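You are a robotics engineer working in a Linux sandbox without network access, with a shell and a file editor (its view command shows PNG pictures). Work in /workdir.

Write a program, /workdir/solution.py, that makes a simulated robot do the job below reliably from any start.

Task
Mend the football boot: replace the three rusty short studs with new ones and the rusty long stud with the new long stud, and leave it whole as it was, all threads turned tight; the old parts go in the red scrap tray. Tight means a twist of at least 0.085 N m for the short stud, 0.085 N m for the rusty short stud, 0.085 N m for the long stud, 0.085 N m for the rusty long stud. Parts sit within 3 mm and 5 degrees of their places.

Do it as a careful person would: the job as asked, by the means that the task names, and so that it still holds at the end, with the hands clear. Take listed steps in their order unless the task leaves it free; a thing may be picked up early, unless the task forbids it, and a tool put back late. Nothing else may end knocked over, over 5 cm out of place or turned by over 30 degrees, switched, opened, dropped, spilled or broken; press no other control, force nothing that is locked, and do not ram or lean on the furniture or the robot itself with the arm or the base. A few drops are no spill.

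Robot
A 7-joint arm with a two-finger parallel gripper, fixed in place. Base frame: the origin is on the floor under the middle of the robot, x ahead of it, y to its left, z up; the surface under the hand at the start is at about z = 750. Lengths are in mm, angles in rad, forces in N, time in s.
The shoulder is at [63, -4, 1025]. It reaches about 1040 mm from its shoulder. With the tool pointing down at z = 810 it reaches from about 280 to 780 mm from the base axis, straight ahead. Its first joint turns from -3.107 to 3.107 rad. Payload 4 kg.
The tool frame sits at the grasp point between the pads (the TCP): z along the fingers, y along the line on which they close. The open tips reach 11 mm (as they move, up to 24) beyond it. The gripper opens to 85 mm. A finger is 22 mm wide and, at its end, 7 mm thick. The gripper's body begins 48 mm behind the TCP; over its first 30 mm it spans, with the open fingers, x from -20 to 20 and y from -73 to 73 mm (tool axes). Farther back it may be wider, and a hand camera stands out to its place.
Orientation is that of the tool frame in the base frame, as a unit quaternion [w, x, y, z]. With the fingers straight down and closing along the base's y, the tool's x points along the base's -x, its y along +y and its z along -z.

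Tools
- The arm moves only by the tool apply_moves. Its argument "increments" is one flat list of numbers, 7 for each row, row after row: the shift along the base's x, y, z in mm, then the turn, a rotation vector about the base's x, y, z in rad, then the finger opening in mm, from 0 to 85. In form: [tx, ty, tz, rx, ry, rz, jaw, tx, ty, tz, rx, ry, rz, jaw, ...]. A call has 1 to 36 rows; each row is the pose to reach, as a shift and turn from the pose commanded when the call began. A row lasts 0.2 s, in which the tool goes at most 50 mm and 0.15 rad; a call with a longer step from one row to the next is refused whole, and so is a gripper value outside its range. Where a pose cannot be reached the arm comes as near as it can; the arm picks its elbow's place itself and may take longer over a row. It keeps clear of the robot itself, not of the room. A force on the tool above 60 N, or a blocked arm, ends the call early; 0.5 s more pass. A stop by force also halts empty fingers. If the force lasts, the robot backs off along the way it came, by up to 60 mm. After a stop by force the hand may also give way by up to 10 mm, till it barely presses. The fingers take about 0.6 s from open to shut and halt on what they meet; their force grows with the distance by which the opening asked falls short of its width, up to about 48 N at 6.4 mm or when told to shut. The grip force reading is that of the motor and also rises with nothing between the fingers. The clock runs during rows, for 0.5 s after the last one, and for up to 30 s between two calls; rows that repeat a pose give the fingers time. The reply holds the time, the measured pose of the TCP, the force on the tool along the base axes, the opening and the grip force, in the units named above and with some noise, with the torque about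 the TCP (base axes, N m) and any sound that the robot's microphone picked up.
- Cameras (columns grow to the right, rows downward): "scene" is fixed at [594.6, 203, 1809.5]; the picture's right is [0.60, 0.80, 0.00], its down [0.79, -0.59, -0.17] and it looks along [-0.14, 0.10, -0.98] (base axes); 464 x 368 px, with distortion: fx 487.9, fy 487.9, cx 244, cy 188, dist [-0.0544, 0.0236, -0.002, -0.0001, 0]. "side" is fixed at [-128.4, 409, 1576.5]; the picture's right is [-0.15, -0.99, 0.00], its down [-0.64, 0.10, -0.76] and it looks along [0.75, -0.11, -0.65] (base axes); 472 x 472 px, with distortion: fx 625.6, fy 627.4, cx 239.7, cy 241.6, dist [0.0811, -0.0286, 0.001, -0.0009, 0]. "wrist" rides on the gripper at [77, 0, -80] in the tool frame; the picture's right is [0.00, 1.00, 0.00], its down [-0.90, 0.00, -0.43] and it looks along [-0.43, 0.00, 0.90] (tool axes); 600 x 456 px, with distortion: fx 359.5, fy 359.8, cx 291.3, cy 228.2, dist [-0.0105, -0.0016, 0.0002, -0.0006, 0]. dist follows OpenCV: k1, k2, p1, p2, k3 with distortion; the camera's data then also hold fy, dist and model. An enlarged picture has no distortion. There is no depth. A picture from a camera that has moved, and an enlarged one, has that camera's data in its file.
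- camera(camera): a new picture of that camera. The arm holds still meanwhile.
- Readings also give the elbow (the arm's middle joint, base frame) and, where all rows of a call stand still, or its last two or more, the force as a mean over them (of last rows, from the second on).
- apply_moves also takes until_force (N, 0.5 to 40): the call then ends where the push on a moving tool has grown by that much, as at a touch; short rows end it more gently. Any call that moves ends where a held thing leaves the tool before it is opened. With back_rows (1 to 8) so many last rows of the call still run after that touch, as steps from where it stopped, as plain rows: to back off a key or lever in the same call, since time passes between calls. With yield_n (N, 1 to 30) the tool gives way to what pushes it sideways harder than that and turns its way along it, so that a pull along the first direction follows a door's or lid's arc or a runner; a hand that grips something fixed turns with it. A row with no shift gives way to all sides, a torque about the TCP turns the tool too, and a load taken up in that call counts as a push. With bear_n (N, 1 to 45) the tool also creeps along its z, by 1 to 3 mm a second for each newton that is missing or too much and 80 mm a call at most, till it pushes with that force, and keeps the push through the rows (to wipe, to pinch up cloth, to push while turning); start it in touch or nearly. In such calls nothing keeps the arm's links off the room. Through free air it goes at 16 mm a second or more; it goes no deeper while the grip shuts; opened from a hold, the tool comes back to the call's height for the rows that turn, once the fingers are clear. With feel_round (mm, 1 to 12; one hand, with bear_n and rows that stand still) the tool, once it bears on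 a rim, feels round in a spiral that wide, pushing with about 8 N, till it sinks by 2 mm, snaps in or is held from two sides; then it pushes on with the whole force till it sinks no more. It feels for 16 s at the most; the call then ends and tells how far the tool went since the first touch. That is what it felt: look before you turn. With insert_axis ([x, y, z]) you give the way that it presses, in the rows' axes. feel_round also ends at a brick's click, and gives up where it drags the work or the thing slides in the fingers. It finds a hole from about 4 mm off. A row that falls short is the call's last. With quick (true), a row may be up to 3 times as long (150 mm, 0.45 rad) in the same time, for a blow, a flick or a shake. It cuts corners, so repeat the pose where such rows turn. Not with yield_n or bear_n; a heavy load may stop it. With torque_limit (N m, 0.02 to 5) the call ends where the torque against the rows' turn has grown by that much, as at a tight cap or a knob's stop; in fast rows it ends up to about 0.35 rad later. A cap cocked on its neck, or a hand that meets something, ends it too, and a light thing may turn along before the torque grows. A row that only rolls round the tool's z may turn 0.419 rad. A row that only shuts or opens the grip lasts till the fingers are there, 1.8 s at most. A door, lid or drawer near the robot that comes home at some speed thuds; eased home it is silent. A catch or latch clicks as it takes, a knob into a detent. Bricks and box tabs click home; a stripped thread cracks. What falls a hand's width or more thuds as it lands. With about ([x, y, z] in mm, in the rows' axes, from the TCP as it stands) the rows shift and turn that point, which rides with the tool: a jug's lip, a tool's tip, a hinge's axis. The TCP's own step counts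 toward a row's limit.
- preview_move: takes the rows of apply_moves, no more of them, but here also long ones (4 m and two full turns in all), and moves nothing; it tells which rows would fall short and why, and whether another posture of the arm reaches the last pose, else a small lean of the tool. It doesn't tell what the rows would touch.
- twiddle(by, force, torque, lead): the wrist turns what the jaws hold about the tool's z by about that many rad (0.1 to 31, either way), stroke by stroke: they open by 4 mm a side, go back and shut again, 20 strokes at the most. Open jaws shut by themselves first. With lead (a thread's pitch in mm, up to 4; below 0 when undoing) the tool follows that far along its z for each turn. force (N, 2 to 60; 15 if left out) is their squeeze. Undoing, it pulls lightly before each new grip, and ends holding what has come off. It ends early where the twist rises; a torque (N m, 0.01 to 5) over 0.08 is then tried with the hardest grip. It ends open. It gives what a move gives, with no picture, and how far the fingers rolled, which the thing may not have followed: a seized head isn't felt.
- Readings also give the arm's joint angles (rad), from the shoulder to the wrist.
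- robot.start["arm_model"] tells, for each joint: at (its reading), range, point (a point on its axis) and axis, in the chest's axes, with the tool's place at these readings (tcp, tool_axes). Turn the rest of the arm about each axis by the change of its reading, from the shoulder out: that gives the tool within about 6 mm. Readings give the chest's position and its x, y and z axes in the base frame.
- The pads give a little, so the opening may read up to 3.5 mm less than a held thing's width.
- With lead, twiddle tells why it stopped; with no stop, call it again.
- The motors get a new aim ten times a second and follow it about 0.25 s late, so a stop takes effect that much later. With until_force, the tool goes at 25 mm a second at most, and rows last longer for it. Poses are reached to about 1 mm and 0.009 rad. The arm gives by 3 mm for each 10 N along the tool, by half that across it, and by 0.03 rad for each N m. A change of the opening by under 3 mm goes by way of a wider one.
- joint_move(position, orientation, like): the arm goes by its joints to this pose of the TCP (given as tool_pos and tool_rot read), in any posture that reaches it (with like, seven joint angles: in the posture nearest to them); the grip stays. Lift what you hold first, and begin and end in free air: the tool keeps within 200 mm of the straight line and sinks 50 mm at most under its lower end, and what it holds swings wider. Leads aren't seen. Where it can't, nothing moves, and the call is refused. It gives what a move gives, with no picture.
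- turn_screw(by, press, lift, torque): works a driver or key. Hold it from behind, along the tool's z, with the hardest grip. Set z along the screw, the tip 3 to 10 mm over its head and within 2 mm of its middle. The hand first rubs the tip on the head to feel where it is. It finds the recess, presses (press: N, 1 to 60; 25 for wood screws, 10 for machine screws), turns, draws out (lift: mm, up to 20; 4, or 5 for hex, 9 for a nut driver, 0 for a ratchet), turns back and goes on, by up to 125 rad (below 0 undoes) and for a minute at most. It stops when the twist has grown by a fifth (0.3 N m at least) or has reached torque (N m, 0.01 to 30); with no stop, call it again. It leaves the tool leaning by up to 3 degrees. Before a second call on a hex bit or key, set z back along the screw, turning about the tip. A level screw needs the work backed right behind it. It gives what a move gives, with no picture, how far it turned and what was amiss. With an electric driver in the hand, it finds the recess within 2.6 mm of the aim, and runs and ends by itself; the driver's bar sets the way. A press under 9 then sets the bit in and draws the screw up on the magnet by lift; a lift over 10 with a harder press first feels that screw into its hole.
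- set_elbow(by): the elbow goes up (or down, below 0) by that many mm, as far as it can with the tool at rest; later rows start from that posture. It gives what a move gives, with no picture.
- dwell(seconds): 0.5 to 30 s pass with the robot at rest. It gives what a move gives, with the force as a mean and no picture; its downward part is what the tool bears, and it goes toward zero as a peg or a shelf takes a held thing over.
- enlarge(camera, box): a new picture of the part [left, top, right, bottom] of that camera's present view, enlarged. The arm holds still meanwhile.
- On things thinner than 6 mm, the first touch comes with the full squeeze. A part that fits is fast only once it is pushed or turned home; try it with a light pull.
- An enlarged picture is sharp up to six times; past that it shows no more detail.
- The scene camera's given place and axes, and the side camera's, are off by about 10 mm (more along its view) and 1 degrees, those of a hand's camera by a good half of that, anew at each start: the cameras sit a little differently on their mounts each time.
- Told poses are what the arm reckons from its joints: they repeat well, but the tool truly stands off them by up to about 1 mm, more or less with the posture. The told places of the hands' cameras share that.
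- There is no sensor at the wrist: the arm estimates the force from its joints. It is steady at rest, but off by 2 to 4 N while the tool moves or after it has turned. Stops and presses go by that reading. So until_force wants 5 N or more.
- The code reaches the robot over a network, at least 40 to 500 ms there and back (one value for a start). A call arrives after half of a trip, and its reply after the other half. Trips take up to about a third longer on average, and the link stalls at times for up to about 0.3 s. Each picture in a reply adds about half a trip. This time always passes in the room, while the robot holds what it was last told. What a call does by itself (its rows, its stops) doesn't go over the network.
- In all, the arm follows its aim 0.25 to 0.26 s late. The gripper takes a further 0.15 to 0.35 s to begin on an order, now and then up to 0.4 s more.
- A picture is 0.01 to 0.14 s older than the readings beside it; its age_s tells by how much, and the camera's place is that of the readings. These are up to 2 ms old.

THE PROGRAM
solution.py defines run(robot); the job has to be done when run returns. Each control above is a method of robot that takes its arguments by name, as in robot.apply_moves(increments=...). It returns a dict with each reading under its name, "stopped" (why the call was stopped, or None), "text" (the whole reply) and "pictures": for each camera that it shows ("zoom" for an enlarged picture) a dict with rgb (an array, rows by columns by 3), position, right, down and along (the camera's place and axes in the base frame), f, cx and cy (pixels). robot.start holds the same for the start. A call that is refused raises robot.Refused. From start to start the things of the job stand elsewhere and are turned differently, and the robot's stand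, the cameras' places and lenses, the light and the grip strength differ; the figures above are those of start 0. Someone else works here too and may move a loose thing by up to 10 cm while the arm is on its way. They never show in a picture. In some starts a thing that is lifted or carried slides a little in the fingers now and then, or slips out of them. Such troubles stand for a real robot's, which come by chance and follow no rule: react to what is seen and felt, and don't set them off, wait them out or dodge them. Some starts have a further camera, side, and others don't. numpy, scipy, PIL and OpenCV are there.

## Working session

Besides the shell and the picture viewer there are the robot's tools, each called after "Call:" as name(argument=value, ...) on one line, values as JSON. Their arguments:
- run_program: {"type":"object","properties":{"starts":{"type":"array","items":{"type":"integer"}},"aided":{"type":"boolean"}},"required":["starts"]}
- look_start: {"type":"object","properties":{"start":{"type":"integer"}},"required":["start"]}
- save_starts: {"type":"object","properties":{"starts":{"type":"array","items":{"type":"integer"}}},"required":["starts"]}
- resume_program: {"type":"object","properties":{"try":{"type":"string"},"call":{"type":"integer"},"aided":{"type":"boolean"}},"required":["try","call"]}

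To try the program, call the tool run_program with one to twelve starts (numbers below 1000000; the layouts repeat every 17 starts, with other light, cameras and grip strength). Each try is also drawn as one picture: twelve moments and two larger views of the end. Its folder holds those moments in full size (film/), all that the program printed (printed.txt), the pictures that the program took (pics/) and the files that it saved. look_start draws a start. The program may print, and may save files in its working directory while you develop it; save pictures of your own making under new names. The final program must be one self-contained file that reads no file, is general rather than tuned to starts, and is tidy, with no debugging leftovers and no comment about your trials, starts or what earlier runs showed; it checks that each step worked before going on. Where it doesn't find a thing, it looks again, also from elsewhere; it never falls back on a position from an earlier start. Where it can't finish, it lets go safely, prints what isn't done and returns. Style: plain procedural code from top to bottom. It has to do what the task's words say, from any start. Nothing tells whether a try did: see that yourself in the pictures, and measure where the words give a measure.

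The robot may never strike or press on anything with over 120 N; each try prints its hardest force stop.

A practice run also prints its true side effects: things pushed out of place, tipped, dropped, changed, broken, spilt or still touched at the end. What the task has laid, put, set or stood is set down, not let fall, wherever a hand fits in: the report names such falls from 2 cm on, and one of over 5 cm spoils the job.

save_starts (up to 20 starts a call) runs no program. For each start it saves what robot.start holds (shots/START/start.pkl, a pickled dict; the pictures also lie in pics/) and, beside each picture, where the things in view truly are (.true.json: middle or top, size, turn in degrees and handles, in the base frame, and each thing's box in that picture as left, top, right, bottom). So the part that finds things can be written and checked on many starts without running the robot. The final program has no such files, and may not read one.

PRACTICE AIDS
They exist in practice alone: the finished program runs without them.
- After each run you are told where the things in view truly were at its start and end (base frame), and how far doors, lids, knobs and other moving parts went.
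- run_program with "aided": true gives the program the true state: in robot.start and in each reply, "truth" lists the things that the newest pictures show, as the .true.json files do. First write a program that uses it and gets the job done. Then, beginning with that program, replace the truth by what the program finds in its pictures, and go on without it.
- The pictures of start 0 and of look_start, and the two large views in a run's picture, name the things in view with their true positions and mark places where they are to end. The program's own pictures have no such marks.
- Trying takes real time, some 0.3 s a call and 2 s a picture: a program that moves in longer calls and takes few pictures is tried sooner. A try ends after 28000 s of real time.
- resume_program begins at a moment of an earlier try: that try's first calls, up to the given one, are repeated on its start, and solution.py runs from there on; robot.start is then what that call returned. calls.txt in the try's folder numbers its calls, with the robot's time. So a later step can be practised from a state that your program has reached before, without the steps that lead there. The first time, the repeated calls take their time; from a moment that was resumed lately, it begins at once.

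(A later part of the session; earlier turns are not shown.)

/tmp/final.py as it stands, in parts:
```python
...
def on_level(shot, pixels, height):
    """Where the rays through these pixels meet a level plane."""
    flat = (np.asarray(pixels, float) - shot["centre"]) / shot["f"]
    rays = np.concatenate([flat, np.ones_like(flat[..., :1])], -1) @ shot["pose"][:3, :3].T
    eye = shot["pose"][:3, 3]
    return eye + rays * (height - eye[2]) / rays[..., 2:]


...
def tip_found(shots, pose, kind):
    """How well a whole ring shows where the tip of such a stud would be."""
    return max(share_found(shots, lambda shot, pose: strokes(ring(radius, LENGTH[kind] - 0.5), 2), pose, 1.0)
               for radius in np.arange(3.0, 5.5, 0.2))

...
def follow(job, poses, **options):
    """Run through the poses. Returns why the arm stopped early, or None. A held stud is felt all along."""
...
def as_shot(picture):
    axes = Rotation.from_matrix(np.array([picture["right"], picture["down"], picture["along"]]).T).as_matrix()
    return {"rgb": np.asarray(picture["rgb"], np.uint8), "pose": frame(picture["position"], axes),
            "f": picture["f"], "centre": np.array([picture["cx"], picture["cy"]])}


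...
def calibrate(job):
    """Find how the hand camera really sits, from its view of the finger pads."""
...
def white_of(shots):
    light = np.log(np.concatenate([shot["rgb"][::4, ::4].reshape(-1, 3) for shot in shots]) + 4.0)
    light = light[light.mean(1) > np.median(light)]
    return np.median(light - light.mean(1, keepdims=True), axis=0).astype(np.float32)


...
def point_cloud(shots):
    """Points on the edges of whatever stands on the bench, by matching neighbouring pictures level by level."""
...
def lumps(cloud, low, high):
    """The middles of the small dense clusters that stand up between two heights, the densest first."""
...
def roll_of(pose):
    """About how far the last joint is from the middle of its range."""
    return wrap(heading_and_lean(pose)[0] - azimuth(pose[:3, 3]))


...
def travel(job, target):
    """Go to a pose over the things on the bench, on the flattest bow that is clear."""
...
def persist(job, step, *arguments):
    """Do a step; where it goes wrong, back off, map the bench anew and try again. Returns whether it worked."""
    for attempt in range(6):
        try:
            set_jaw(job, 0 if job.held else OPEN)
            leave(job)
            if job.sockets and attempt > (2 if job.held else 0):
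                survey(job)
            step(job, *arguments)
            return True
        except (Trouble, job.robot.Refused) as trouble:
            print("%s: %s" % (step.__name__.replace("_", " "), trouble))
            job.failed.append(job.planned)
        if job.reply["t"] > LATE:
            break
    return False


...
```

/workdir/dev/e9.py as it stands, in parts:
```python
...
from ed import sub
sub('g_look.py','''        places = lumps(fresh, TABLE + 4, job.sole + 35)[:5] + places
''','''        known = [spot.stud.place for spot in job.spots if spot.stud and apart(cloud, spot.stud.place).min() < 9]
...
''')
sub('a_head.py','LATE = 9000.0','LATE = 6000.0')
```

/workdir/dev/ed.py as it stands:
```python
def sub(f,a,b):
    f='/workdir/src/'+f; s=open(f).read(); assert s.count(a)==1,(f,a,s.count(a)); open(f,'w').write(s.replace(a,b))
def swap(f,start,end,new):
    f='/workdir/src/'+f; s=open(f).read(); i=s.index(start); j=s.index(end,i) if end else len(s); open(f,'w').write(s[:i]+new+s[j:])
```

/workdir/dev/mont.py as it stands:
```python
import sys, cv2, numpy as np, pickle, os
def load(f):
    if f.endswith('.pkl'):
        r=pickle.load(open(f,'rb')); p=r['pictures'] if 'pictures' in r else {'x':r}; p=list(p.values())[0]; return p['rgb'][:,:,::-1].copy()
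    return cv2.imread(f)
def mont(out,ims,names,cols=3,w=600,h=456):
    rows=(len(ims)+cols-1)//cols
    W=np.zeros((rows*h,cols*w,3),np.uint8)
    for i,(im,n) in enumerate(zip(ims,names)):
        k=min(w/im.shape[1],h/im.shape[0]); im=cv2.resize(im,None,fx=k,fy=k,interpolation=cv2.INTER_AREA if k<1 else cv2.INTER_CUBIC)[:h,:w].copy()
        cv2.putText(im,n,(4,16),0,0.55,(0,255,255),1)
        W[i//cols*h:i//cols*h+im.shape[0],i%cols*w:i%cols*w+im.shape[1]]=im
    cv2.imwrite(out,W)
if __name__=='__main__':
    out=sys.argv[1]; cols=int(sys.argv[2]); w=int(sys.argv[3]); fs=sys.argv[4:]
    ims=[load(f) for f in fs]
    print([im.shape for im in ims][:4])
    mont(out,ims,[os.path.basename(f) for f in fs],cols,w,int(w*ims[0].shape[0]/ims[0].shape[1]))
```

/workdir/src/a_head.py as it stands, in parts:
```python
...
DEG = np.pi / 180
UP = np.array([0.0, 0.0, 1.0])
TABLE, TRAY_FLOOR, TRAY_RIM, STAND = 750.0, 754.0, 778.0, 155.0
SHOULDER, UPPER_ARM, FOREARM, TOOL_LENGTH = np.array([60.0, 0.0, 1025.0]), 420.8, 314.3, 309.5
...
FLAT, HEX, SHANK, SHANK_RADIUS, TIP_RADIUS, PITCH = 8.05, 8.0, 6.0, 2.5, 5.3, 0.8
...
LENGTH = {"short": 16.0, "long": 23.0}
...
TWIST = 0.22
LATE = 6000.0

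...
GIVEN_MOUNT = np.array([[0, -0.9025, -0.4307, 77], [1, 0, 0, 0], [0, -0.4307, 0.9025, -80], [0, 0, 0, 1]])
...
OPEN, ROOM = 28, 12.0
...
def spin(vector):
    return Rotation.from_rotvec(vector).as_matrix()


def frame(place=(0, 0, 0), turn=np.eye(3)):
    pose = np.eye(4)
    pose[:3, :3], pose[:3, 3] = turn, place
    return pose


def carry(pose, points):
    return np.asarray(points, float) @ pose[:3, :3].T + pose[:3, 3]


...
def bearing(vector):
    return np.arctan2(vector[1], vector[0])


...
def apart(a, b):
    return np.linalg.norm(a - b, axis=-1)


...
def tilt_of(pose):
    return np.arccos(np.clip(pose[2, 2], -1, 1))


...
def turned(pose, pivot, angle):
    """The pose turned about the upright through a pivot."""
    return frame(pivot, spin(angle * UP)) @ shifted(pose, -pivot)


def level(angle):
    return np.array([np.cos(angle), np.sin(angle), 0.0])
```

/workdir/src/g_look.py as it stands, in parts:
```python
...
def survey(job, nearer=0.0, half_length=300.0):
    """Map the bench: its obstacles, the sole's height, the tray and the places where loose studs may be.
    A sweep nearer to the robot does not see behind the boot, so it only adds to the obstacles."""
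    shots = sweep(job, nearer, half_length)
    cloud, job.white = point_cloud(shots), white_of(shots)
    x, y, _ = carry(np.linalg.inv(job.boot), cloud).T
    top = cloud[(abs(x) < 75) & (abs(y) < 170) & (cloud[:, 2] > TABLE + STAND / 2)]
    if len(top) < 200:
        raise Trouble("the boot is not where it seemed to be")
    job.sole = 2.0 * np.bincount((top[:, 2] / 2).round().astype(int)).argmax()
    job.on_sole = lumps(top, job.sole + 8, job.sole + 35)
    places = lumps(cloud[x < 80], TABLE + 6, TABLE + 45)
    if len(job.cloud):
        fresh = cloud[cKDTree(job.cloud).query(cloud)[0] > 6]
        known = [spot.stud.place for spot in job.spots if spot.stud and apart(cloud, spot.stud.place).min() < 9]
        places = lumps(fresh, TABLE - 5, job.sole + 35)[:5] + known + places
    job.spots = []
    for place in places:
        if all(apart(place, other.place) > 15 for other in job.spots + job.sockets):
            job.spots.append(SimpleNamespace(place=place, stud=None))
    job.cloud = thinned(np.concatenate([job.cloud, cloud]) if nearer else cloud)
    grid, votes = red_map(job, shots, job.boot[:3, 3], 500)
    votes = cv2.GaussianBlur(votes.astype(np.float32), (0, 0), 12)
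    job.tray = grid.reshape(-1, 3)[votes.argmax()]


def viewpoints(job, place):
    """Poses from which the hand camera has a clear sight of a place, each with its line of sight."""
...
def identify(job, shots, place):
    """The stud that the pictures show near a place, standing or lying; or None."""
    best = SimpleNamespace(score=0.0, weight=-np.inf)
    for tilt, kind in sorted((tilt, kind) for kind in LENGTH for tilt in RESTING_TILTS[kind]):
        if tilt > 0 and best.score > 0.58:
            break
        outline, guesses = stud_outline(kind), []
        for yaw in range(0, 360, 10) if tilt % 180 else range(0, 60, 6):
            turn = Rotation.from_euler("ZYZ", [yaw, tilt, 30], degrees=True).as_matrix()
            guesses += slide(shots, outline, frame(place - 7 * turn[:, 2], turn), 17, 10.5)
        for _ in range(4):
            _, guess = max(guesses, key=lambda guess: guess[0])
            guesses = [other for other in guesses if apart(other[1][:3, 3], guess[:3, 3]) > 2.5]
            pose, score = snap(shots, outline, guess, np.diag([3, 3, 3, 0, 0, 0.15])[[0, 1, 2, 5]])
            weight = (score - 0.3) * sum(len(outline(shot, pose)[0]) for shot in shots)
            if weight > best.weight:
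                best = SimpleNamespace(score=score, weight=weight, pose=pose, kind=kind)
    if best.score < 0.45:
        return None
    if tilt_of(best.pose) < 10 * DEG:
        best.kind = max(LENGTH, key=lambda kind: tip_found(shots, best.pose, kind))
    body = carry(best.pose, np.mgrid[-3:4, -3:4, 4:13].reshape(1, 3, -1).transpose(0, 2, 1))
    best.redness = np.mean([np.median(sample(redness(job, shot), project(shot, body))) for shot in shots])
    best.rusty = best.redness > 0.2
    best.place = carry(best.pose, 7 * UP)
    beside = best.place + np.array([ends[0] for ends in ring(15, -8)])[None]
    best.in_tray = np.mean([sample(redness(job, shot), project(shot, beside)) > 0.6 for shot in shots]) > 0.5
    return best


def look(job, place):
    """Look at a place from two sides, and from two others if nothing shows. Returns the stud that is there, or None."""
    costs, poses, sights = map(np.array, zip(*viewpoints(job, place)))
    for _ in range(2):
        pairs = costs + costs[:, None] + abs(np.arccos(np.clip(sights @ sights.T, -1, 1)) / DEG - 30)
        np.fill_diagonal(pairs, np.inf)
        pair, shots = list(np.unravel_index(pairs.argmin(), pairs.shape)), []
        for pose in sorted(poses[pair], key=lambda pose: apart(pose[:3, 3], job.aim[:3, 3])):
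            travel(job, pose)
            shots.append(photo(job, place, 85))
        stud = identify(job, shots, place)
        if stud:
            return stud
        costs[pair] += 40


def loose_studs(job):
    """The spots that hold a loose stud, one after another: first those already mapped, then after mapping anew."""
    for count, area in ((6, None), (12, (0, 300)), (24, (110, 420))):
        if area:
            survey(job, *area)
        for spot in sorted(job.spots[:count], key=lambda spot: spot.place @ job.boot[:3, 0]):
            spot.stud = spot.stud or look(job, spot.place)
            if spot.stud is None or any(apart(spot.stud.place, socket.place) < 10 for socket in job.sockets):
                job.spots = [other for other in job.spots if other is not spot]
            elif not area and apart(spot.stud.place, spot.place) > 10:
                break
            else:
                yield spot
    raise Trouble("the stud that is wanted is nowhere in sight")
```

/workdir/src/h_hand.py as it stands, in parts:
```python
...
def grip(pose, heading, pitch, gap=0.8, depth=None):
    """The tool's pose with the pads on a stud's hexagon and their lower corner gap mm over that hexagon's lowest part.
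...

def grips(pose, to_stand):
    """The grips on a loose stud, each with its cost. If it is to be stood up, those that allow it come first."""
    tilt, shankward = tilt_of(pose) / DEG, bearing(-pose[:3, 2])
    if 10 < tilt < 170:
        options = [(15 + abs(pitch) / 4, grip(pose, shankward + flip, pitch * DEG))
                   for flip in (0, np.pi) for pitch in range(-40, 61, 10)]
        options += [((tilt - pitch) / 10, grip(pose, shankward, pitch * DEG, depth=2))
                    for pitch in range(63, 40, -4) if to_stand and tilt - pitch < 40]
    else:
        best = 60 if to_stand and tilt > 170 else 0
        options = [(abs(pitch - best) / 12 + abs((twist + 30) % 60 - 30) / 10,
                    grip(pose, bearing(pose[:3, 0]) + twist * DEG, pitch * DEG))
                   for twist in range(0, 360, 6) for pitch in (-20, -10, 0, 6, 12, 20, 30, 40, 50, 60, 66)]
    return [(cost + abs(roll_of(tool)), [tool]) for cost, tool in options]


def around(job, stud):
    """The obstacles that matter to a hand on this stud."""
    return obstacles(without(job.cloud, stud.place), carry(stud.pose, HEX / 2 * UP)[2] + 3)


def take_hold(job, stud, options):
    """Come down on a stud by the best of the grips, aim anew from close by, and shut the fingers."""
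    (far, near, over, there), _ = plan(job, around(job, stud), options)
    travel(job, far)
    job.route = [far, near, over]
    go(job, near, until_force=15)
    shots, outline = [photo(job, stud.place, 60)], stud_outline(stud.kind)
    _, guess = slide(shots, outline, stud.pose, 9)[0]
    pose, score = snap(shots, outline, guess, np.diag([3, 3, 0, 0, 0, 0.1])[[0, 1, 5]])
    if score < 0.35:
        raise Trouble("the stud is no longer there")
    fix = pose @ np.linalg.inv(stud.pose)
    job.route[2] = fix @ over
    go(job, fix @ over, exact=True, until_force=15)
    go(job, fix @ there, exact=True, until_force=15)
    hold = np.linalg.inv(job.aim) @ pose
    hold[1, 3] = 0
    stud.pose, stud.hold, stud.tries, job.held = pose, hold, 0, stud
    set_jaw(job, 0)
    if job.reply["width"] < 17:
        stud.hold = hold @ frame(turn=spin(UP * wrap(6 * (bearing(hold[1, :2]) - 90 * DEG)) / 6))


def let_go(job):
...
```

View /workdir/my/a64.png

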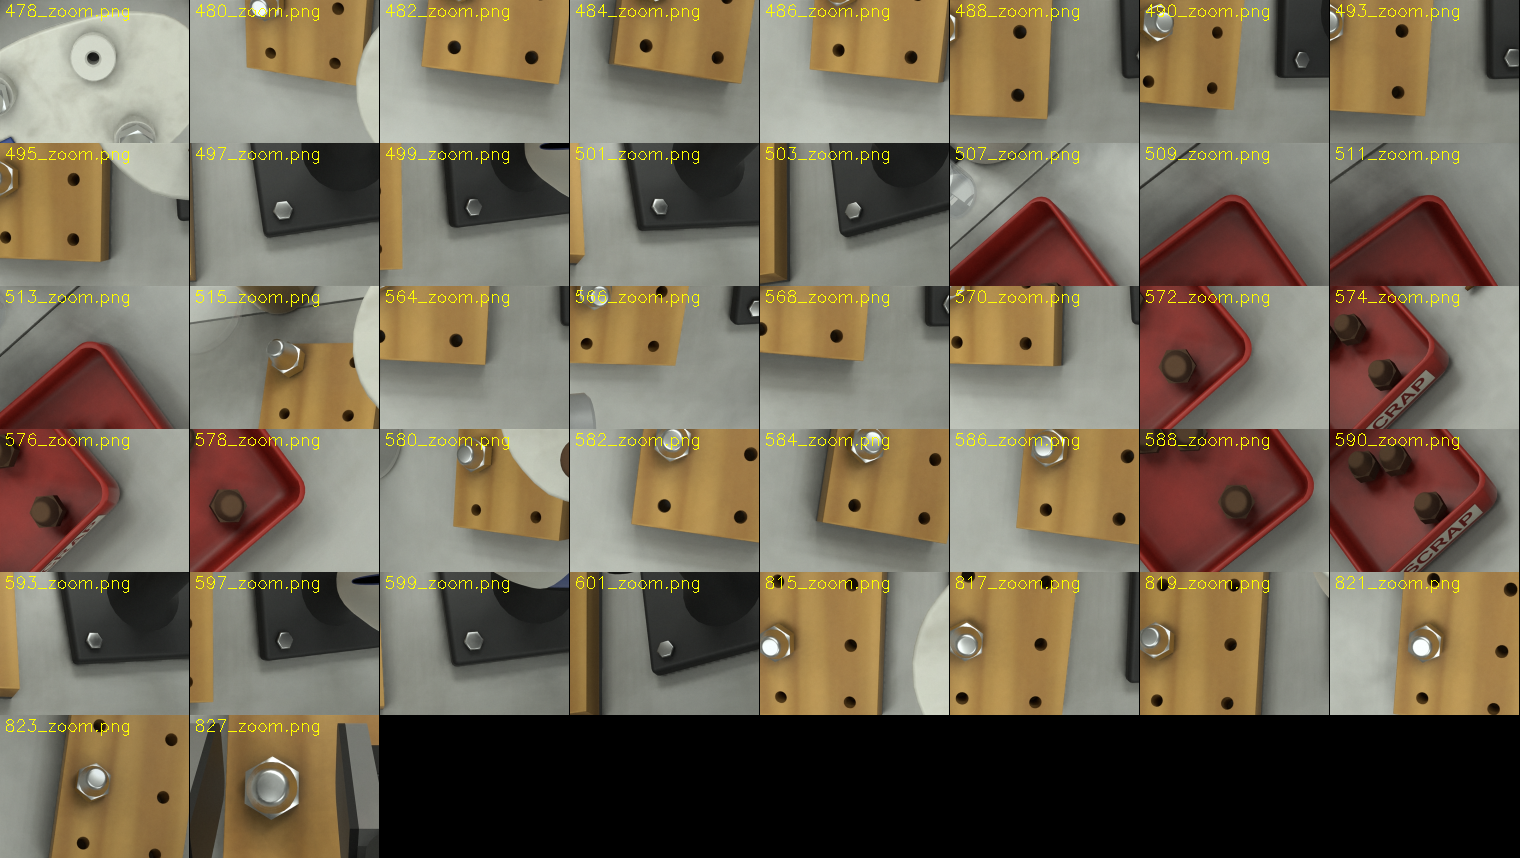

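```bash
cd /workdir && cat > dev/t47.py <<'E'
exec(open('/workdir/dev/t.py').read())
import json,re,os
from multiprocessing import Pool
cv2.setNumThreads(1)
def one(run):
    pics=sorted(glob.glob(f'/workdir/runs/{run}/pics/*zoom*.json'),key=lambda f:int(re.search(r'/(\d+)_',f.split('pics')[1]).group(1)))
    def ld(f):
        j=json.load(open(f)); j['rgb']=cv2.imread(f[:-4]+'png')[:,:,::-1].copy(); return as_shot(j)
    it=iter([58,38,18]); k=iter(pics)
    global photo,set_jaw,take_reply
    def photo(job,*a):
        s=ld(next(k)); s['tool']=s['pose']@np.linalg.inv(GIVEN_MOUNT); s['pose']=s['tool']@job.mount; return s
    def set_jaw(job,o): job.reply={'width':o}
    take_reply=lambda *a:None
    job=SimpleNamespace(mount=GIVEN_MOUNT,aim=frame(),robot=SimpleNamespace(dwell=lambda **k:None))
    ok=calibrate(job); shots=[]
    while True:
        s=photo(job)
        if s['f']>500: break
        shots.append(s)
    j=json.load(open(f'/workdir/runs/{run}/pics/000_scene.json'))
    mid=np.mean([s['pose'][:3,3] for s in shots],0); hd=bearing(-shots[0]['pose'][:3,1])
    boot=frame(np.r_[(mid+25*level(hd))[:2],905],spin(hd*UP))
    pickle.dump(dict(cloud=point_cloud(shots).astype(np.float32),boot=boot),open(f'/workdir/my/cl_{run}.pkl','wb'))
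    print(run,ok,len(shots),boot[:3,3].round(),flush=True)
runs=[os.path.basename(r) for r in sorted(glob.glob('/workdir/runs/022_*')+glob.glob('/workdir/runs/021_*')+glob.glob('/workdir/runs/020_*'),reverse=True)]
with Pool(2) as p: p.map(one,runs,1)
E
timeout 560 python3 dev/t47.py
```

```text
022_start67 True 21 [628. -74. 905.]
022_start66 True 21 [581. -31. 905.]
022_start64 True 21 [ 603. -184.  905.]
022_start65 True 21 [675.  26. 905.]
022_start63 True 21 [674. -88. 905.]
022_start62 True 21 [680.  14. 905.]
022_start61 True 21 [580. -94. 905.]
022_start60 True 21 [654. -73. 905.]
022_start59 True 21 [ 583. -133.  905.]
022_start58 True 21 [560. -22. 905.]
022_start57 True 21 [ 603. -135.  905.]
022_start56 True 21 [630. -97. 905.]
021_start49 True 21 [583. -20. 905.]
021_start48 True 21 [699.  12. 905.]
021_start47 True 21 [ 629. -186.  905.]
021_start46 True 21 [648. -80. 905.]
021_start45 True 21 [664.  21. 905.]
021_start43 True 21 [609. -87. 905.]
021_start42 True 21 [ 581. -129.  905.]
021_start40 True 21 [ 621. -125.  905.]
021_start37 True 21 [558. 320. 905.]
021_start36 True 21 [576.  14. 905.]
021_start35 True 21 [ 369. -472.  905.]
021_start34 True 21 [593. 394. 905.]
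020_start33 True 21 [619. -90. 905.]
020_start32 True 21 [563. -17. 905.]
020_start31 True 21 [676.  21. 905.]
020_start30 True 21 [ 629. -193.  905.]
020_start27 True 21 [565. -69. 905.]
020_start26 True 21 [ 618. -100.  905.]
020_start25 True 21 [ 585. -116.  905.]
020_start22 True 21 [623. -67. 905.]
020_start21 True 21 [668. -28. 905.]
020_start19 True 21 [572.  26. 905.]
020_start17 True 21 [566. 386. 905.]
```

```bash
cd /workdir && cat > dev/t48.py <<'E'
exec(open('/workdir/dev/t.py').read())
import json,re
def dedupe(pl):
    o=[]
    for p in pl:
        if all(apart(p,q)>15 for q in o): o.append(p)
    return o
def A(c): return lumps(c,TABLE+6,TABLE+45)
def B(c): return lumps(c,TABLE+21,TABLE+45)
def lumps2(cloud,low,high,need=40):
    cloud=cloud[(cloud[:,2]>low)&(cloud[:,2]<high)]; tree=cKDTree(cloud[:,:2]); found=[]
    counts=2*tree.query_ball_point(cloud[:,:2],10,return_length=True)-tree.query_ball_point(cloud[:,:2],16,return_length=True)
    while counts.max(initial=0)>need:
        middle=cloud[counts.argmax()]
        for _ in range(3):
            members=cloud[tree.query_ball_point(middle[:2],11)]; middle=members.mean(0)
        counts[counts.argmax()]=counts[tree.query_ball_point(middle[:2],20)]=0
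        if members[:,2].std()>2 and all(np.linalg.norm(middle-o)>15 for o in found): found.append(middle)
    return found
S={'now':A,'high':B,'ring':lambda c:lumps2(c,TABLE+6,TABLE+45),'ringhigh':lambda c:lumps2(c,TABLE+21,TABLE+45,20)}
if __name__=='__main__':
  for f in sorted(glob.glob('/workdir/my/cl_*.pkl')):
    st=int(re.search(r'start(\d+)',f).group(1)); d=pickle.load(open(f,'rb')); c=d['cloud'].astype(float); th={}
    for g in glob.glob('/workdir/shots/%d/pics/*.true.json'%(st%17)):
        for t in json.load(open(g))['things']:
            if t['name'] in('short stud','long stud') and t['centre'][2]<800: th[tuple(t['centre'])]=t
    T=np.array(sorted(th,key=lambda p:(p[2],p[0]))); c=c[carry(np.linalg.inv(d['boot']),c)[:,0]<90]; out='%2d L%2d'%(st,st%17)
    for n,fn in S.items():
        L=np.array(dedupe(fn(c))).reshape(-1,3); out+=' | %s(%2d)'%(n,len(L))
        for p in T:
            e=apart(L[:,:2],p[:2]); out+=' %2d'%e.argmin() if len(e) and e.min()<9 else '  -'
    print(out,[int((apart(c[:,:2],p[:2])<10).sum()) for p in T],flush=True)
E
python3 dev/t48.py
```

```text
17 L 0 | now(14)  0  2  3  1 | high( 5)  -  1  2  0 | ring(12)  0  3  2  1 | ringhigh( 4)  -  1  2  0 [568, 398, 310, 399]
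19 L 2 | now(20)  1  2  3  0 | high( 6)  -  1  2  0 | ring(16)  0  2  3  1 | ringhigh( 5)  -  1  2  0 [466, 409, 316, 477]
21 L 4 | now(17)  1  2  3  0 | high( 7)  -  1  2  0 | ring(17)  2  3  4  0 | ringhigh( 7)  -  1  3  0 [370, 354, 267, 400]
22 L 5 | now(17)  1  2  3  0 | high( 3)  -  1  2  0 | ring(14)  0  2  5  1 | ringhigh( 6)  -  1  2  0 [502, 416, 332, 486]
25 L 8 | now(24)  0  2  3  1 | high( 9)  -  1  2  0 | ring(21)  0  2  3  1 | ringhigh( 9)  -  1  2  0 [597, 400, 355, 421]
26 L 9 | now(23)  1  2  3  0 | high( 8)  -  1  2  0 | ring(22)  0  4  2  1 | ringhigh( 8)  -  1  2  0 [498, 405, 339, 481]
27 L10 | now(20)  0  2  4  1 | high( 5)  -  1  2  0 | ring(18)  0  3  4  1 | ringhigh( 6)  -  1  2  0 [468, 373, 311, 421]
30 L13 | now(14)  0  2  3  1 | high( 4)  -  1  2  0 | ring(12)  0  2  4  1 | ringhigh( 5)  -  1  2  0 [411, 356, 250, 386]
31 L14 | now(19)  1  2  3  0 | high( 5)  -  1  2  0 | ring(14)  0  2  4  1 | ringhigh( 5)  -  1  2  0 [435, 368, 312, 445]
32 L15 | now(19)  0  2  3  1 | high( 5)  -  1  2  0 | ring(14)  0  3  2  1 | ringhigh( 5)  -  1  2  0 [535, 432, 312, 481]
33 L16 | now(21)  0  2  4  1 | high(10)  -  1  2  0 | ring(18)  0  2  5  1 | ringhigh(10)  -  1  2  0 [593, 439, 331, 437]
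34 L 0 | now(23)  0  2  3  1 | high( 9)  -  1  2  0 | ring(21)  0  2  7  1 | ringhigh(10)  -  1  2  0 [507, 334, 256, 342]
35 L 1 | now(20)  2  4  1  0 | high( 8)  -  2  1  0 | ring(19)  0  4  3  1 | ringhigh( 9)  -  2  1  0 [408, 285, 356, 430]
36 L 2 | now(21)  2  1  3  0 | high( 7)  -  1  2  0 | ring(20)  2  1  4  0 | ringhigh( 7)  -  1  2  0 [370, 368, 280, 443]
37 L 3 | now(15)  1  2  -  0 | high( 4)  -  1  -  0 | ring(13)  1  6  2  0 | ringhigh( 5)  -  2  1  0 [309, 289, 215, 285]
40 L 6 | now(27)  0  2  5  1 | high( 9)  -  1  2  0 | ring(22)  0  1  2  3 | ringhigh(12)  -  1  2  0 [716, 378, 273, 381]
42 L 8 | now(22)  0  2  3  1 | high( 7)  -  1  2  0 | ring(21)  0  2  3  1 | ringhigh( 8)  -  1  2  0 [473, 394, 300, 385]
43 L 9 | now(20)  1  2  3  0 | high( 5)  -  1  2  0 | ring(18)  0  6  4  1 | ringhigh( 5)  -  1  2  0 [442, 381, 275, 442]
45 L11 | now(17)  2  1  3  0 | high( 4)  -  1  2  0 | ring(16)  1  2  3  0 | ringhigh( 5)  -  1  2  0 [373, 338, 223, 375]
46 L12 | now(23)  0  2  4  1 | high( 4)  -  1  2  0 | ring(20)  0  5  3  1 | ringhigh( 4)  -  1  2  0 [593, 428, 320, 460]
47 L13 | now(19)  0  2  3  1 | high( 7)  -  1  2  0 | ring(15)  0  2  3  1 | ringhigh( 8)  -  1  2  0 [610, 408, 286, 433]
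48 L14 | now(26)  0  2  3  1 | high( 9)  -  1  2  0 | ring(23)  0  2  6  1 | ringhigh(12)  -  1  2  0 [609, 334, 267, 437]
49 L15 | now(19)  0  2  3  1 | high( 5)  -  1  2  0 | ring(15)  0  2  3  1 | ringhigh( 5)  -  1  2  0 [525, 294, 272, 413]
56 L 5 | now(21)  0  2  3  1 | high( 7)  -  1  2  0 | ring(18)  0  2  3  1 | ringhigh( 8)  -  1  2  0 [435, 359, 276, 348]
57 L 6 | now(22)  0  1  6  2 | high( 8)  -  0  2  1 | ring(17)  0  6  7  1 | ringhigh( 7)  -  1  2  0 [644, 381, 309, 392]
58 L 7 | now(26)  2  1  3  0 | high( 9)  -  0  2  1 | ring(21)  0  2  6  1 | ringhigh( 9)  -  1  2  0 [427, 407, 298, 392]
59 L 8 | now(20)  0  2  4  1 | high( 7)  -  1  2  0 | ring(16)  0  1  3  2 | ringhigh( 7)  -  0  2  1 [560, 321, 274, 373]
60 L 9 | now(31)  1  2  3  0 | high(15)  -  1  2  0 | ring(28)  0  2  5  1 | ringhigh(15)  -  1  3  0 [435, 354, 293, 402]
61 L10 | now(23)  0  2  5  1 | high( 9)  -  1  3  0 | ring(18)  0  3  6  1 | ringhigh( 9)  -  1  4  0 [414, 310, 215, 304]
62 L11 | now(17)  2  1  3  0 | high( 5)  -  1  2  0 | ring(13)  0  1  4  2 | ringhigh( 5)  -  1  2  0 [376, 382, 305, 435]
63 L12 | now(19)  1  2  3  0 | high( 6)  -  1  2  0 | ring(16)  0  2  3  1 | ringhigh( 6)  -  1  2  0 [472, 397, 288, 446]
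64 L13 | now(20)  0  2  4  1 | high( 6)  -  1  2  0 | ring(18)  0  2  6  1 | ringhigh( 8)  -  1  2  0 [609, 371, 254, 444]
65 L14 | now(16)  0  2  3  1 | high( 4)  -  1  2  0 | ring(12)  0  2  3  1 | ringhigh( 6)  -  1  2  0 [562, 361, 317, 442]
66 L15 | now(20)  1  2  3  0 | high( 7)  -  1  2  0 | ring(19)  0  2  4  1 | ringhigh( 8)  -  1  2  0 [483, 314, 257, 406]
67 L16 | now(17)  2  1  4  0 | high( 5)  -  1  2  0 | ring(13)  0  3  5  1 | ringhigh( 5)  -  1  3  0 [424, 388, 277, 408]
```

```bash
cd /workdir && cat > dev/t49.py <<'E'
exec(open('/workdir/dev/t.py').read())
import json,re
run=sys.argv[1]
pics=sorted(glob.glob(f'/workdir/runs/{run}/pics/*zoom*.json'),key=lambda f:int(re.search(r'/(\d+)_',f.split('pics')[1]).group(1)))
prev=None; out=[]
for f in pics:
    j=json.load(open(f)); j['rgb']=np.zeros((2,2,3)); s=as_shot(j)
    if s['f']<500: 
        if out and out[-1]!='S': out.append('S')
        continue
    if 1900<s['f'] and s['pose'][2,3]>1100: out.append('%s:%d,%d'%(f.split('/')[-1].split('_')[0],*on_level(s,[300,226],772)[:2]))
    elif s['pose'][2,3]<1000: out.append('[%s low %d,%d]'%(f.split('/')[-1].split('_')[0],*on_level(s,[300,226],772)[:2]))
print(' '.join(out))
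E
python3 dev/t49.py 022_start64; A=runs/022_start64/pics; ls $A | grep png | awk -F_ '($1>=325 && $1<=360)' | sed "s#^#$A/#" > my/l.txt; python3 dev/mont.py my/a64.png 5 300 $(cat my/l.txt)
```

```text
[151 low 632,-393] S 174:512,-295 176:511,-298 [181 low 508,-302] S [292 low 580,-402] S 314:588,-441 316:588,-441 318:588,-441 320:588,-439 322:580,-20 324:580,-18 327:581,-16 329:580,-19 331:594,28 333:593,29 335:593,30 337:594,29 339:618,23 341:620,21 343:642,-13 345:646,-9 [349 low 645,-15] S [459 low 661,-382] S 480:581,18 482:580,18 484:580,19 486:579,19 488:598,-23 490:598,-22 493:598,-22 495:598,-23 497:599,-74 499:601,-69 501:598,-70 503:596,-78 507:685,-442 509:684,-441 511:686,-440 513:685,-442 515:681,23 517:677,18 S 564:578,-18 566:581,-16 568:577,-17 570:577,-19 572:589,-439 574:589,-439 576:590,-439 578:590,-439 580:594,27 582:593,28 584:594,30 586:594,28 588:606,-415 590:606,-415 593:599,-70 597:603,-68 599:601,-72 601:600,-77 603:621,26 605:621,25 607:644,-416 609:644,-417 611:659,-400 613:658,-399 615:687,-443 617:686,-443 619:687,-443 621:687,-442 623:686,-405 625:683,-406 627:686,-407 629:688,-403 631:681,22 634:678,20 636:726,-194 638:731,-192 640:727,-192 642:727,-195 S 707:583,-395 709:584,-392 711:584,-392 713:584,-393 715:587,-440 717:586,-441 719:586,-441 721:587,-440 723:586,-418 725:585,-419 727:586,-374 729:586,-372 731:586,-373 733:587,-373 735:579,-20 737:579,-15 739:579,-18 741:579,-13 743:586,31 745:587,27 747:587,29 749:587,32 751:595,-152 753:600,-138 756:592,-146 758:600,-160 760:603,-414 762:603,-415 764:581,-98 766:597,-122 768:605,-135 770:589,-111 772:585,-78 774:600,-103 776:607,-115 778:592,-92 780:603,-166 782:599,-168 784:601,-164 786:604,-169 788:577,-54 792:613,-104 794:589,-71 796:603,-67 798:599,-70 800:601,-73 802:604,-77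 804:613,-100 806:612,-106 809:615,-102 811:611,-98 813:617,-13 815:618,-15 817:618,-14 819:617,-14 821:620,26 823:621,25 [827 low 621,26] [862 low 526,-378] 870:524,-380 872:520,-381 [877 low 523,-383] S [983 low 659,-415] S 1001:644,-415 1003:642,-416 S 1050:582,-17 1052:578,-20 1054:578,-21 1056:579,-18 1058:591,-442 1060:590,-443 1062:591,-443 1064:591,-442 1066:587,26 1068:585,28 1070:585,29 1072:585,27 1074:604,-411 1076:605,-414 1078:624,-405 1080:627,-401 1090:621,30 1092:619,31 1094:619,30 1096:621,31 1098:655,-433 1100:653,-436 1102:658,-402 1104:657,-402 1106:651,15 1108:651,16 1110:651,17 1112:652,15 1115:677,17 1117:681,20 [1121 low 673,23] [1154 low 514,-367] 1162:523,-379 1164:518,-381 [1168 low 525,-383]
[(453, 600, 3), (453, 600, 3), (453, 600, 3), (453, 600, 3)]
```

View /workdir/my/a64.png

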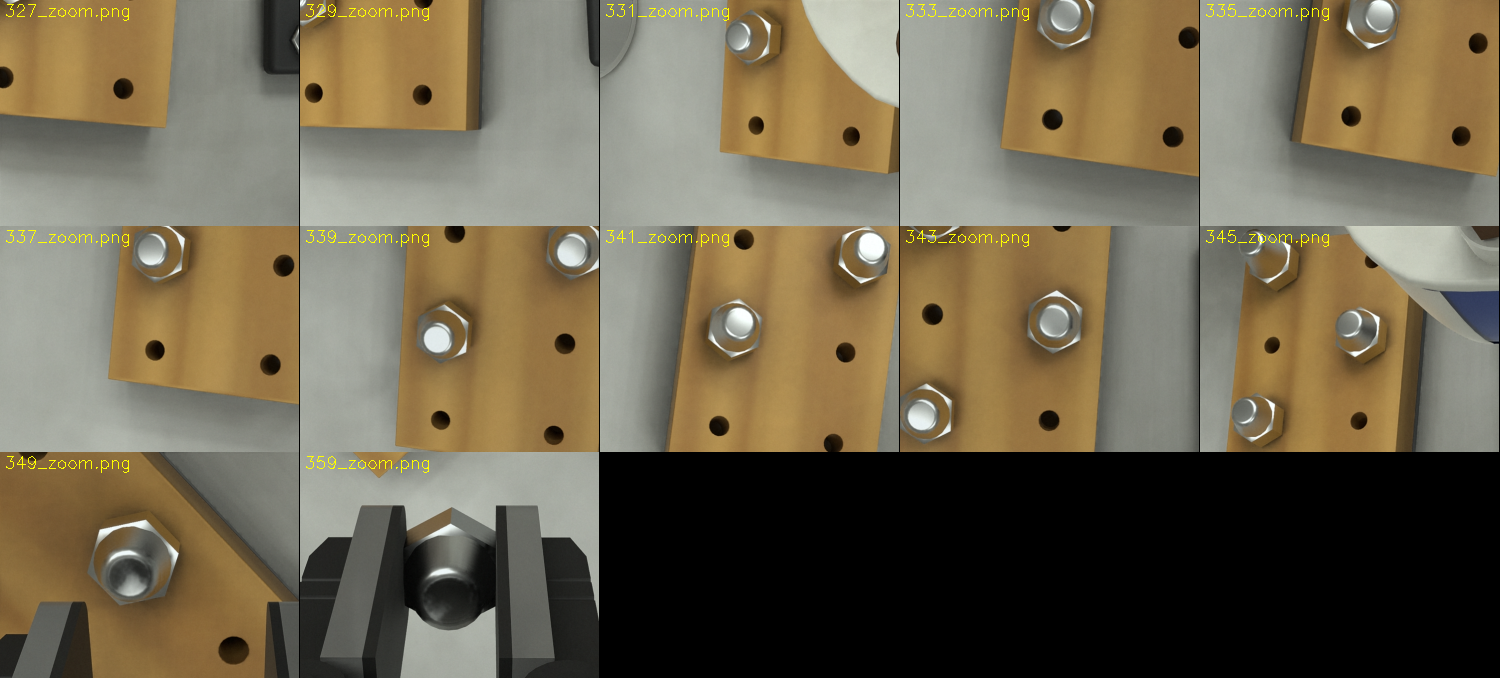

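```bash
cd /workdir && cat dev/t33.py; cat dev/t36.py; sed -n '/def identify/,/^def /p;/_identify/,+14p' dev/log.py | head -40; cat > dev/t50.py <<'E'
exec(open('/workdir/dev/t.py').read())
import json,re
def session(run):
    pics=sorted(glob.glob(f'/workdir/runs/{run}/pics/*zoom*.json'),key=lambda f:int(re.search(r'/(\d+)_',f.split('pics')[1]).group(1)))
    k=iter(pics); job=SimpleNamespace(mount=GIVEN_MOUNT,aim=frame(),robot=SimpleNamespace(dwell=lambda **k:None))
    def ld(f):
        j=json.load(open(f)); j['rgb']=cv2.imread(f[:-4]+'png')[:,:,::-1].copy(); s=as_shot(j)
        s['tool']=s['pose']@np.linalg.inv(GIVEN_MOUNT); s['pose']=s['tool']@job.mount; return s
    global photo,set_jaw,take_reply
    photo=lambda job,*a:ld(next(k))
    def set_jaw(job,o): job.reply={'width':o}
    take_reply=lambda *a:None
    calibrate(job); job.white=white_of([photo(job) for _ in range(21)])
    return job,ld,pics
if __name__=='__main__':
    job,ld,pics=session('022_start64')
    for pair,pl in (((339,341),(618,23,776)),((603,605),(618,23,776)),((821,823),(618,23,776)),((343,345),(644,-18,776)),((515,517),(677,17,778))):
        shots=[ld('/workdir/runs/022_start64/pics/%d_zoom.json'%n) for n in pair]
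        s=identify(job,shots,np.array(pl,float)); print(pair,s.kind,s.rusty,round(s.redness,2),round(s.score,2),s.pose[:3,3].round(1),[round(tip_found(shots,s.pose,k),2) for k in LENGTH])
E
python3 dev/t50.py
```

```text
exec(open('/workdir/dev/t.py').read())
import time,os,re
from multiprocessing import Pool
cv2.setNumThreads(1)
def one(f):
    d=pickle.load(open(f,'rb')); job=SimpleNamespace(white=d['white']); t=time.process_time()
    r=identify(job,d['shots'],d['place'])
    return f,d['place'],d['truth'],r,time.process_time()-t
if __name__=='__main__':
    fs=[]
    for run in sorted(glob.glob('/workdir/runs/016_*')+glob.glob('/workdir/runs/018_*')+glob.glob('/workdir/runs/020_*')):
        seen={}
        for f in sorted(glob.glob(run+'/id*.pkl')):
            d=pickle.load(open(f,'rb'))
            ts=[t for t in d['truth'] if apart(np.array(t['centre']),d['place'])<14]
            if not ts: continue
            key=(ts[0]['name'],*np.round(np.array(ts[0]['centre'])/3)); seen[key]=seen.get(key,0)+1
            if seen[key]<=3: fs.append(f)
    print(len(fs),flush=True)
    pickle.dump(fs,open('/workdir/my/idfiles.pkl','wb'))
    with Pool(2) as p: res=p.map(one,fs,4)
    pickle.dump(res,open('/workdir/my/idres.pkl','wb'))
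exec(open('/workdir/dev/t.py').read())
res=pickle.load(open(sys.argv[1] if len(sys.argv)>1 else '/workdir/my/idres.pkl','rb'))
ok=0
for f,place,truth,r,cpu in res:
    t=min(truth,key=lambda t:apart(np.array(t['centre']),place)); kind='long' if 'long' in t['name'] else 'short'; rusty='rusty' in t['name']
    if r is None: print(f[14:],'NONE',t['name'],t['centre'],t['tilt'],(place-t['centre']).round()); continue
    c=carry(r.pose,[0,0,(LENGTH[kind]-SHANK)/2]); e=c-t['centre']
    if r.kind!=kind or r.rusty!=rusty or abs(e).max()>2.5 or abs(tilt_of(r.pose)/DEG-t['tilt'])>10:
        print(f[14:],'BAD',t['name'],t['centre'],t['tilt'],'->',r.kind,r.rusty,round(r.score,2),round(float(r.redness),2),e.round(1),round(tilt_of(r.pose)/DEG))
    else: ok+=1
print(ok,len(res))
for name in ('short stud','long stud','rusty short stud','rusty long stud'):
    v=[(r.redness,r.score) for f,p,tr,r,c in res if r and min(tr,key=lambda t:apart(np.array(t['centre']),p))['name']==name]
    print(name,len(v),np.percentile(v,[0,2,50,98,100],axis=0).T.round(2).tolist())
(339, 341) long False 0.01 0.49 [617.5  23.3 765.7] [0.42, 0.44]
(603, 605) short False -0.01 0.47 [617.6  22.5 770.7] [0.5, 0.29]
(821, 823) short False 0.01 0.51 [617.8  23.4 766.8] [0.45, 0.44]
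(343, 345) short False -0.0 0.51 [644.6 -17.2 766.9] [0.54, 0.39]
(515, 517) long False 0.14 0.51 [677.3  18.8 767.1] [0.22, 0.57]
```

```bash
cd /workdir && rm -rf my/bak/src_022; cp -r src my/bak/src_022 && cp solution.py my/bak/solution_022.py
cat > dev/e10.py <<'E'
import sys; sys.path.insert(0,'/workdir/dev')
from ed import sub, swap
sub('a_head.py','TABLE, TRAY_FLOOR, TRAY_RIM, STAND = 750.0, 754.0, 778.0, 155.0','TABLE, TRAY_FLOOR, TRAY_RIM, RACK, STAND = 750.0, 754.0, 778.0, 770.0, 155.0')
sub('a_head.py','LATE = 6000.0','PATIENCE = 1500.0')
sub('g_look.py','''    places = lumps(cloud[x < 80], TABLE + 6, TABLE + 45)
''','''    places = lumps(cloud[x < 80], RACK + 1, TABLE + 45)[:4] + lumps(cloud[x < 80], TABLE + 6, TABLE + 45)
''')
sub('g_look.py','''    if tilt_of(best.pose) < 10 * DEG:
        best.kind = max(LENGTH, key=lambda kind: tip_found(shots, best.pose, kind))
    body''','''    best.certainty = 1.0
    if tilt_of(best.pose) < 10 * DEG:
        short, long = (tip_found(shots, best.pose, kind) for kind in ("short", "long"))
        best.kind, best.certainty = "short" if short > long else "long", abs(short - long)
    body''')
sub('g_look.py','''    best.rusty = best.redness > 0.2
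''','''    best.rusty = best.redness > 0.2
    for seat in (TABLE + SHANK, RACK):
        if tilt_of(best.pose) < 10 * DEG and abs(best.pose[2, 3] - seat) < 6:
            best.pose[2, 3] = seat
''')
swap('g_look.py','def look(job, place):','def loose_studs','''def look(job, place):
    """Look at a place from two sides, and from two others if in doubt. Returns the stud that is there, or None."""
    costs, poses, sights = map(np.array, zip(*viewpoints(job, place)))
    studs = []
    for _ in range(2):
        pairs = costs + costs[:, None] + abs(np.arccos(np.clip(sights @ sights.T, -1, 1)) / DEG - 30)
        np.fill_diagonal(pairs, np.inf)
        pair, shots = list(np.unravel_index(pairs.argmin(), pairs.shape)), []
        for pose in sorted(poses[pair], key=lambda pose: apart(pose[:3, 3], job.aim[:3, 3])):
            travel(job, pose)
            shots.append(photo(job, place, 85))
        studs.append(identify(job, shots, place))
        if studs[-1] and studs[-1].certainty > 0.1:
            break
        costs[pair] += 40
    return max(filter(None, studs), key=lambda stud: stud.certainty, default=None)


''')
swap('h_hand.py','def grips(pose, to_stand):','def around','''def grips(pose, to_stand):
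    """The grips on a loose stud, each with its cost. If it is to be stood up, those that allow it come first.
    A grip askew on a standing stud comes with a second pose, to which the hand can turn to square it up."""
    tilt, shankward = tilt_of(pose) / DEG, bearing(-pose[:3, 2])
    if 10 < tilt < 170:
        options = [(15 + abs(pitch) / 4, [grip(pose, shankward + flip, pitch * DEG)])
                   for flip in (0, np.pi) for pitch in range(-40, 61, 10)]
        options += [((tilt - pitch) / 10, [grip(pose, shankward, pitch * DEG, depth=2)])
                    for pitch in range(63, 40, -4) if to_stand and tilt - pitch < 40]
    else:
        best, options = 60 if to_stand and tilt > 170 else 0, []
        for twist, pitch in product(range(0, 360, 6), (-20, -10, 0, 6, 12, 20, 30, 40, 50, 60, 66)):
            skew, tool = (twist + 30) % 60 - 30, grip(pose, bearing(pose[:3, 0]) + twist * DEG, pitch * DEG)
            stroke = [turned(tool, pose[:3, 3], np.sign(skew) * 6 * DEG)] if skew else []
            options.append((abs(pitch - best) / 12 + abs(skew) / 10 + 1.5 * len(stroke), [tool] + stroke))
    return [(cost + abs(roll_of(poses[0])), poses) for cost, poses in options]


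''')
sub('h_hand.py','''def take_hold(job, stud, options):
    """Come down on a stud by the best of the grips, aim anew from close by, and shut the fingers."""
    (far, near, over, there), _ = plan''','''def square_up(job, stroke):
    """Turn the gripped stud where it stands, by one small stroke after another, till its flats lie on the pads."""
    stud, start = job.held, job.aim
    for _ in range(7):
        if job.reply["width"] < 16.7:
            return
        follow(job, [start @ stroke] * 2)
        job.held = None
        set_jaw(job, OPEN)
        follow(job, [start] * 2)
        job.held = stud
        set_jaw(job, 0)


def take_hold(job, stud, options):
    """Come down on a stud by the best of the grips, aim anew from close by, and shut the fingers."""
    (far, near, over, there), out = plan''')
sub('h_hand.py','''    set_jaw(job, 0)
    if job.reply["width"] < 17:
''','''    set_jaw(job, 0)
    if not np.allclose(there, out[-1]):
        square_up(job, np.linalg.inv(there) @ out[-1])
    if job.reply["width"] < 17:
''')
sub('i_job.py','''    for attempt in range(6):
        try:''','''    begun = job.reply["t"]
    for attempt in range(6):
        try:''')
sub('i_job.py','''job.reply["t"] > LATE:''','''job.reply["t"] > begun + PATIENCE:''')
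E
python3 dev/e10.py && cat src/[a-z]_*.py > my/final.py && python3 dev/lint.py my/final.py; cat dev/x7.py | head -40; cat dev/trace.py | head -90
cat > dev/t51.py <<'E'
exec(open('/workdir/dev/t.py').read())
from multiprocessing import Pool
cv2.setNumThreads(1)
res=pickle.load(open('/workdir/my/idres.pkl','rb'))
def one(x):
    f,place,truth,r,cpu=x
    if r is None or tilt_of(r.pose)>.17: return None
    t=min(truth,key=lambda t:apart(np.array(t['centre']),place)); d=pickle.load(open(f,'rb'))
    a,b=(tip_found(d['shots'],r.pose,k) for k in('short','long'))
    return (b-a if 'long' in t['name'] else a-b), t['centre'][2]<800, 'rusty' in t['name']
with Pool(2) as p: v=np.array([x for x in p.map(one,res,8) if x])
for lo in (0,1):
    for ru in (0,1):
        m=(v[:,1]==lo)&(v[:,2]==ru)
        if m.any(): print('low',lo,'rusty',ru,m.sum(),np.percentile(v[m,0],[0,2,5,10,25,50]).round(2))
E
timeout 200 python3 dev/t51.py
```

```text
unused set()
pad_outline undefined set() unused {'pose'} shadows set()
tip_found undefined set() unused {'shot'} shadows set()
long []


# DEV fault injection
import os
class Cap(Exception): pass
def run(robot):
    job = new_job(robot)
    m=re.search(r'start_?(\d+)',os.getcwd()); n=int(m.group(1)) if m else int(abs(robot.start['tool_pos'][0]*10+robot.start['tool_pos'][1]*70))
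    note(job,'cwd',os.getcwd(),n); rng=np.random.default_rng(n)
    g=globals(); plain_travel,plain_bring,plain_thread=travel,bring,start_thread
    todo={'rusty':n%4,'new':n%3}; g['LATE']=1700
    def drop():
        note(job,'INJECT drop at',job.aim[:3,3])
        job.robot.apply_moves(increments=[0,0,0,0,0,0,40]*2); job.robot.apply_moves(increments=[0,0,0,0,0,0,0]*3)
    def travel_(job,target):
        if job.reply['t']>2100: raise Cap()
        if job.held and job.held.rusty and todo['rusty']>0:
            part=(0,0.15,0.5,0.9)[todo['rusty']]; todo['rusty']=0; w=way_to(job,target); plain_travel(job,w[int(part*(len(w)-1))]); drop()
        if job.held and not job.held.rusty and todo['new']>0:
            part=(0,0.3,0.8)[todo['new']]; todo['new']=-9; w=way_to(job,target); plain_travel(job,shifted(w[int(part*(len(w)-1))],15*UP)); drop()
        plain_travel(job,target)
    def bring_(job,points,options):
        if job.held.rusty and n%2==0: options=options[1::2]
        return plain_bring(job,points,options)
    def thread_(job,socket):
        if -2<todo['new']<=0:
            todo['new']-=1; note(job,'INJECT miss'); socket=SimpleNamespace(place=socket.place+[0,6,0])
        plain_thread(job,socket)
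        s=in_socket(job,socket); note(job,'THREADED',bool(s)); raise Cap()
    g.update(travel=travel_,bring=bring_,start_thread=thread_)
    try:
        if not persist(job,get_ready): return
        rusty=sorted((s for s in job.sockets if s.rusty),key=lambda s:LENGTH[s.kind]); socket=rusty[(n//2)%4]
        print(socket.kind,socket.place.round(),todo)
        print('take_out',persist(job,take_out,socket),round(job.reply['t']))
        print('put_in',persist(job,put_in,socket))
    except Cap: print('end',round(job.reply['t']))


# DEV tracing
_n=[0]
def _truths(job,place,rad=14):
    return [t for t in getattr(job.robot,'truth',[]) if 'stud' in t['name'] and 'rack' not in t['name'] and 'centre' in t and np.linalg.norm(np.array(t['centre'])-place)<rad]
def _cmp(job,stud,pose):
    c=carry(pose,[0,0,(LENGTH[stud.kind]-SHANK)/2])
    ts=_truths(job,c)
    return ' '.join('TRUTH %s err %s yaw %s(%.0f) tilt %s(%.0f)'%(t['name'],np.round(c-t['centre'],1).tolist(),t['yaw'],bearing(pose[:3,0])/DEG,t['tilt'],tilt_of(pose)/DEG) for t in ts)
_identify=identify
def identify(job,shots,place):
    t0=time.process_time(); s=_identify(job,shots,place); _n[0]+=1
    keep('id%03d'%_n[0],dict(shots=shots,place=place,white=job.white,truth=_truths(job,place,25)))
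    if s: note(job,'identify id%03d'%_n[0],place,s.kind,s.rusty,s.score,float(s.redness),s.pose[:3,3],'tilt',tilt_of(s.pose)/DEG,_cmp(job,s,s.pose),'cpu',time.process_time()-t0)
    else: note(job,'identify id%03d'%_n[0],place,None,[t['name'] for t in _truths(job,place,25)],'cpu',time.process_time()-t0)
    return s
_snap=snap; _last={}
def snap(shots,outline,pose,*a):
    r=_snap(shots,outline,pose,*a); _last.setdefault('all',[]).append((shots,pose,r)); _last['all']=_last['all'][-30:]; return r
_see_hold=see_hold
def see_hold(job):
    before=job.held.hold.copy(); _last['all']=[]; _see_hold(job); _n[0]+=1; h=job.held.hold
    keep('hold%03d'%_n[0],dict(shots=_last['all'][-1][0],before=before,after=h,kind=job.held.kind,tool=job.aim))
    note(job,'hold%03d'%_n[0],before[:3,3],'->',h[:3,3],'pitch',np.arctan2(before[0,2],-before[2,2])/DEG,'->',np.arctan2(h[0,2],-h[2,2])/DEG,'best',max(r[2][1] for r in _last['all']),_cmp(job,job.held,job.aim@h))
_take_hold=take_hold
def take_hold(job,stud,options):
    before=stud.pose.copy(); _last['all']=[]
    try: _take_hold(job,stud,options)
    finally:
        if _last['all']:
            _n[0]+=1; shots,guess,(pose,score)=_last['all'][-1]
            keep('close%03d'%_n[0],dict(shots=shots,before=before,after=pose,kind=stud.kind))
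            note(job,'close%03d'%_n[0],'moved',pose[:3,3]-before[:3,3],'score',score,'width',job.reply['width'],_cmp(job,stud,pose))
_plan=plan
def plan(job,points,options):
    t0=time.process_time(); r=_plan(job,points,options); p=r[0][-1]; h,l=heading_and_lean(p)
    note(job,'plan',p[:3,3],'roll',roll_of(p)/DEG,'pitch',l@level(h-90*DEG)/DEG,'far',r[0][0][:3,3],'gap',float(clearance(points,r[0])),'cpu',time.process_time()-t0)
    return r
_survey=survey
def survey(job,*a):
    _survey(job,*a); _n[0]+=1
    keep('map%03d'%_n[0],dict(cloud=job.cloud,boot=job.boot,sole=job.sole,tray=job.tray,mount=job.mount,white=job.white,spots=[s.place for s in job.spots]))
    note(job,'survey sole',job.sole,'tray',job.tray,'on sole',len(job.on_sole),'spots',np.array([s.place for s in job.spots[:8]]).round())
_touch_down=touch_down
def touch_down(job,*a):
    r=_touch_down(job,*a); note(job,'touch short',r); return r
_see_tray=see_tray
def see_tray(job):
    r=_see_tray(job); _n[0]+=1; keep('tray%03d'%_n[0],dict(room=r[1].astype(np.float16),rim=r[2].astype(np.float16),corner=r[0][0,0])); note(job,'tray%03d'%_n[0],job.tray,'room',float(r[1].max()),float(r[2].max())); return r
_init=Trouble.__init__
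def _tinit(s,*a):
    Exception.__init__(s,*a); f=_last.get('f')
    if f: f.write('    >> TROUBLE %s\n'%(a,)); f.flush()
Trouble.__init__=_tinit
_new_job=new_job
def new_job(robot):
    robot=Logged(robot); _last['f']=robot.f
    return _new_job(robot)
low 0 rusty 0 167 [0.21 0.22 0.24 0.26 0.31 0.34]
low 0 rusty 1 160 [0.16 0.17 0.21 0.24 0.28 0.32]
low 1 rusty 0 81 [0.25 0.27 0.28 0.3  0.32 0.35]
low 1 rusty 1 38 [0.24 0.26 0.27 0.29 0.31 0.32]
```

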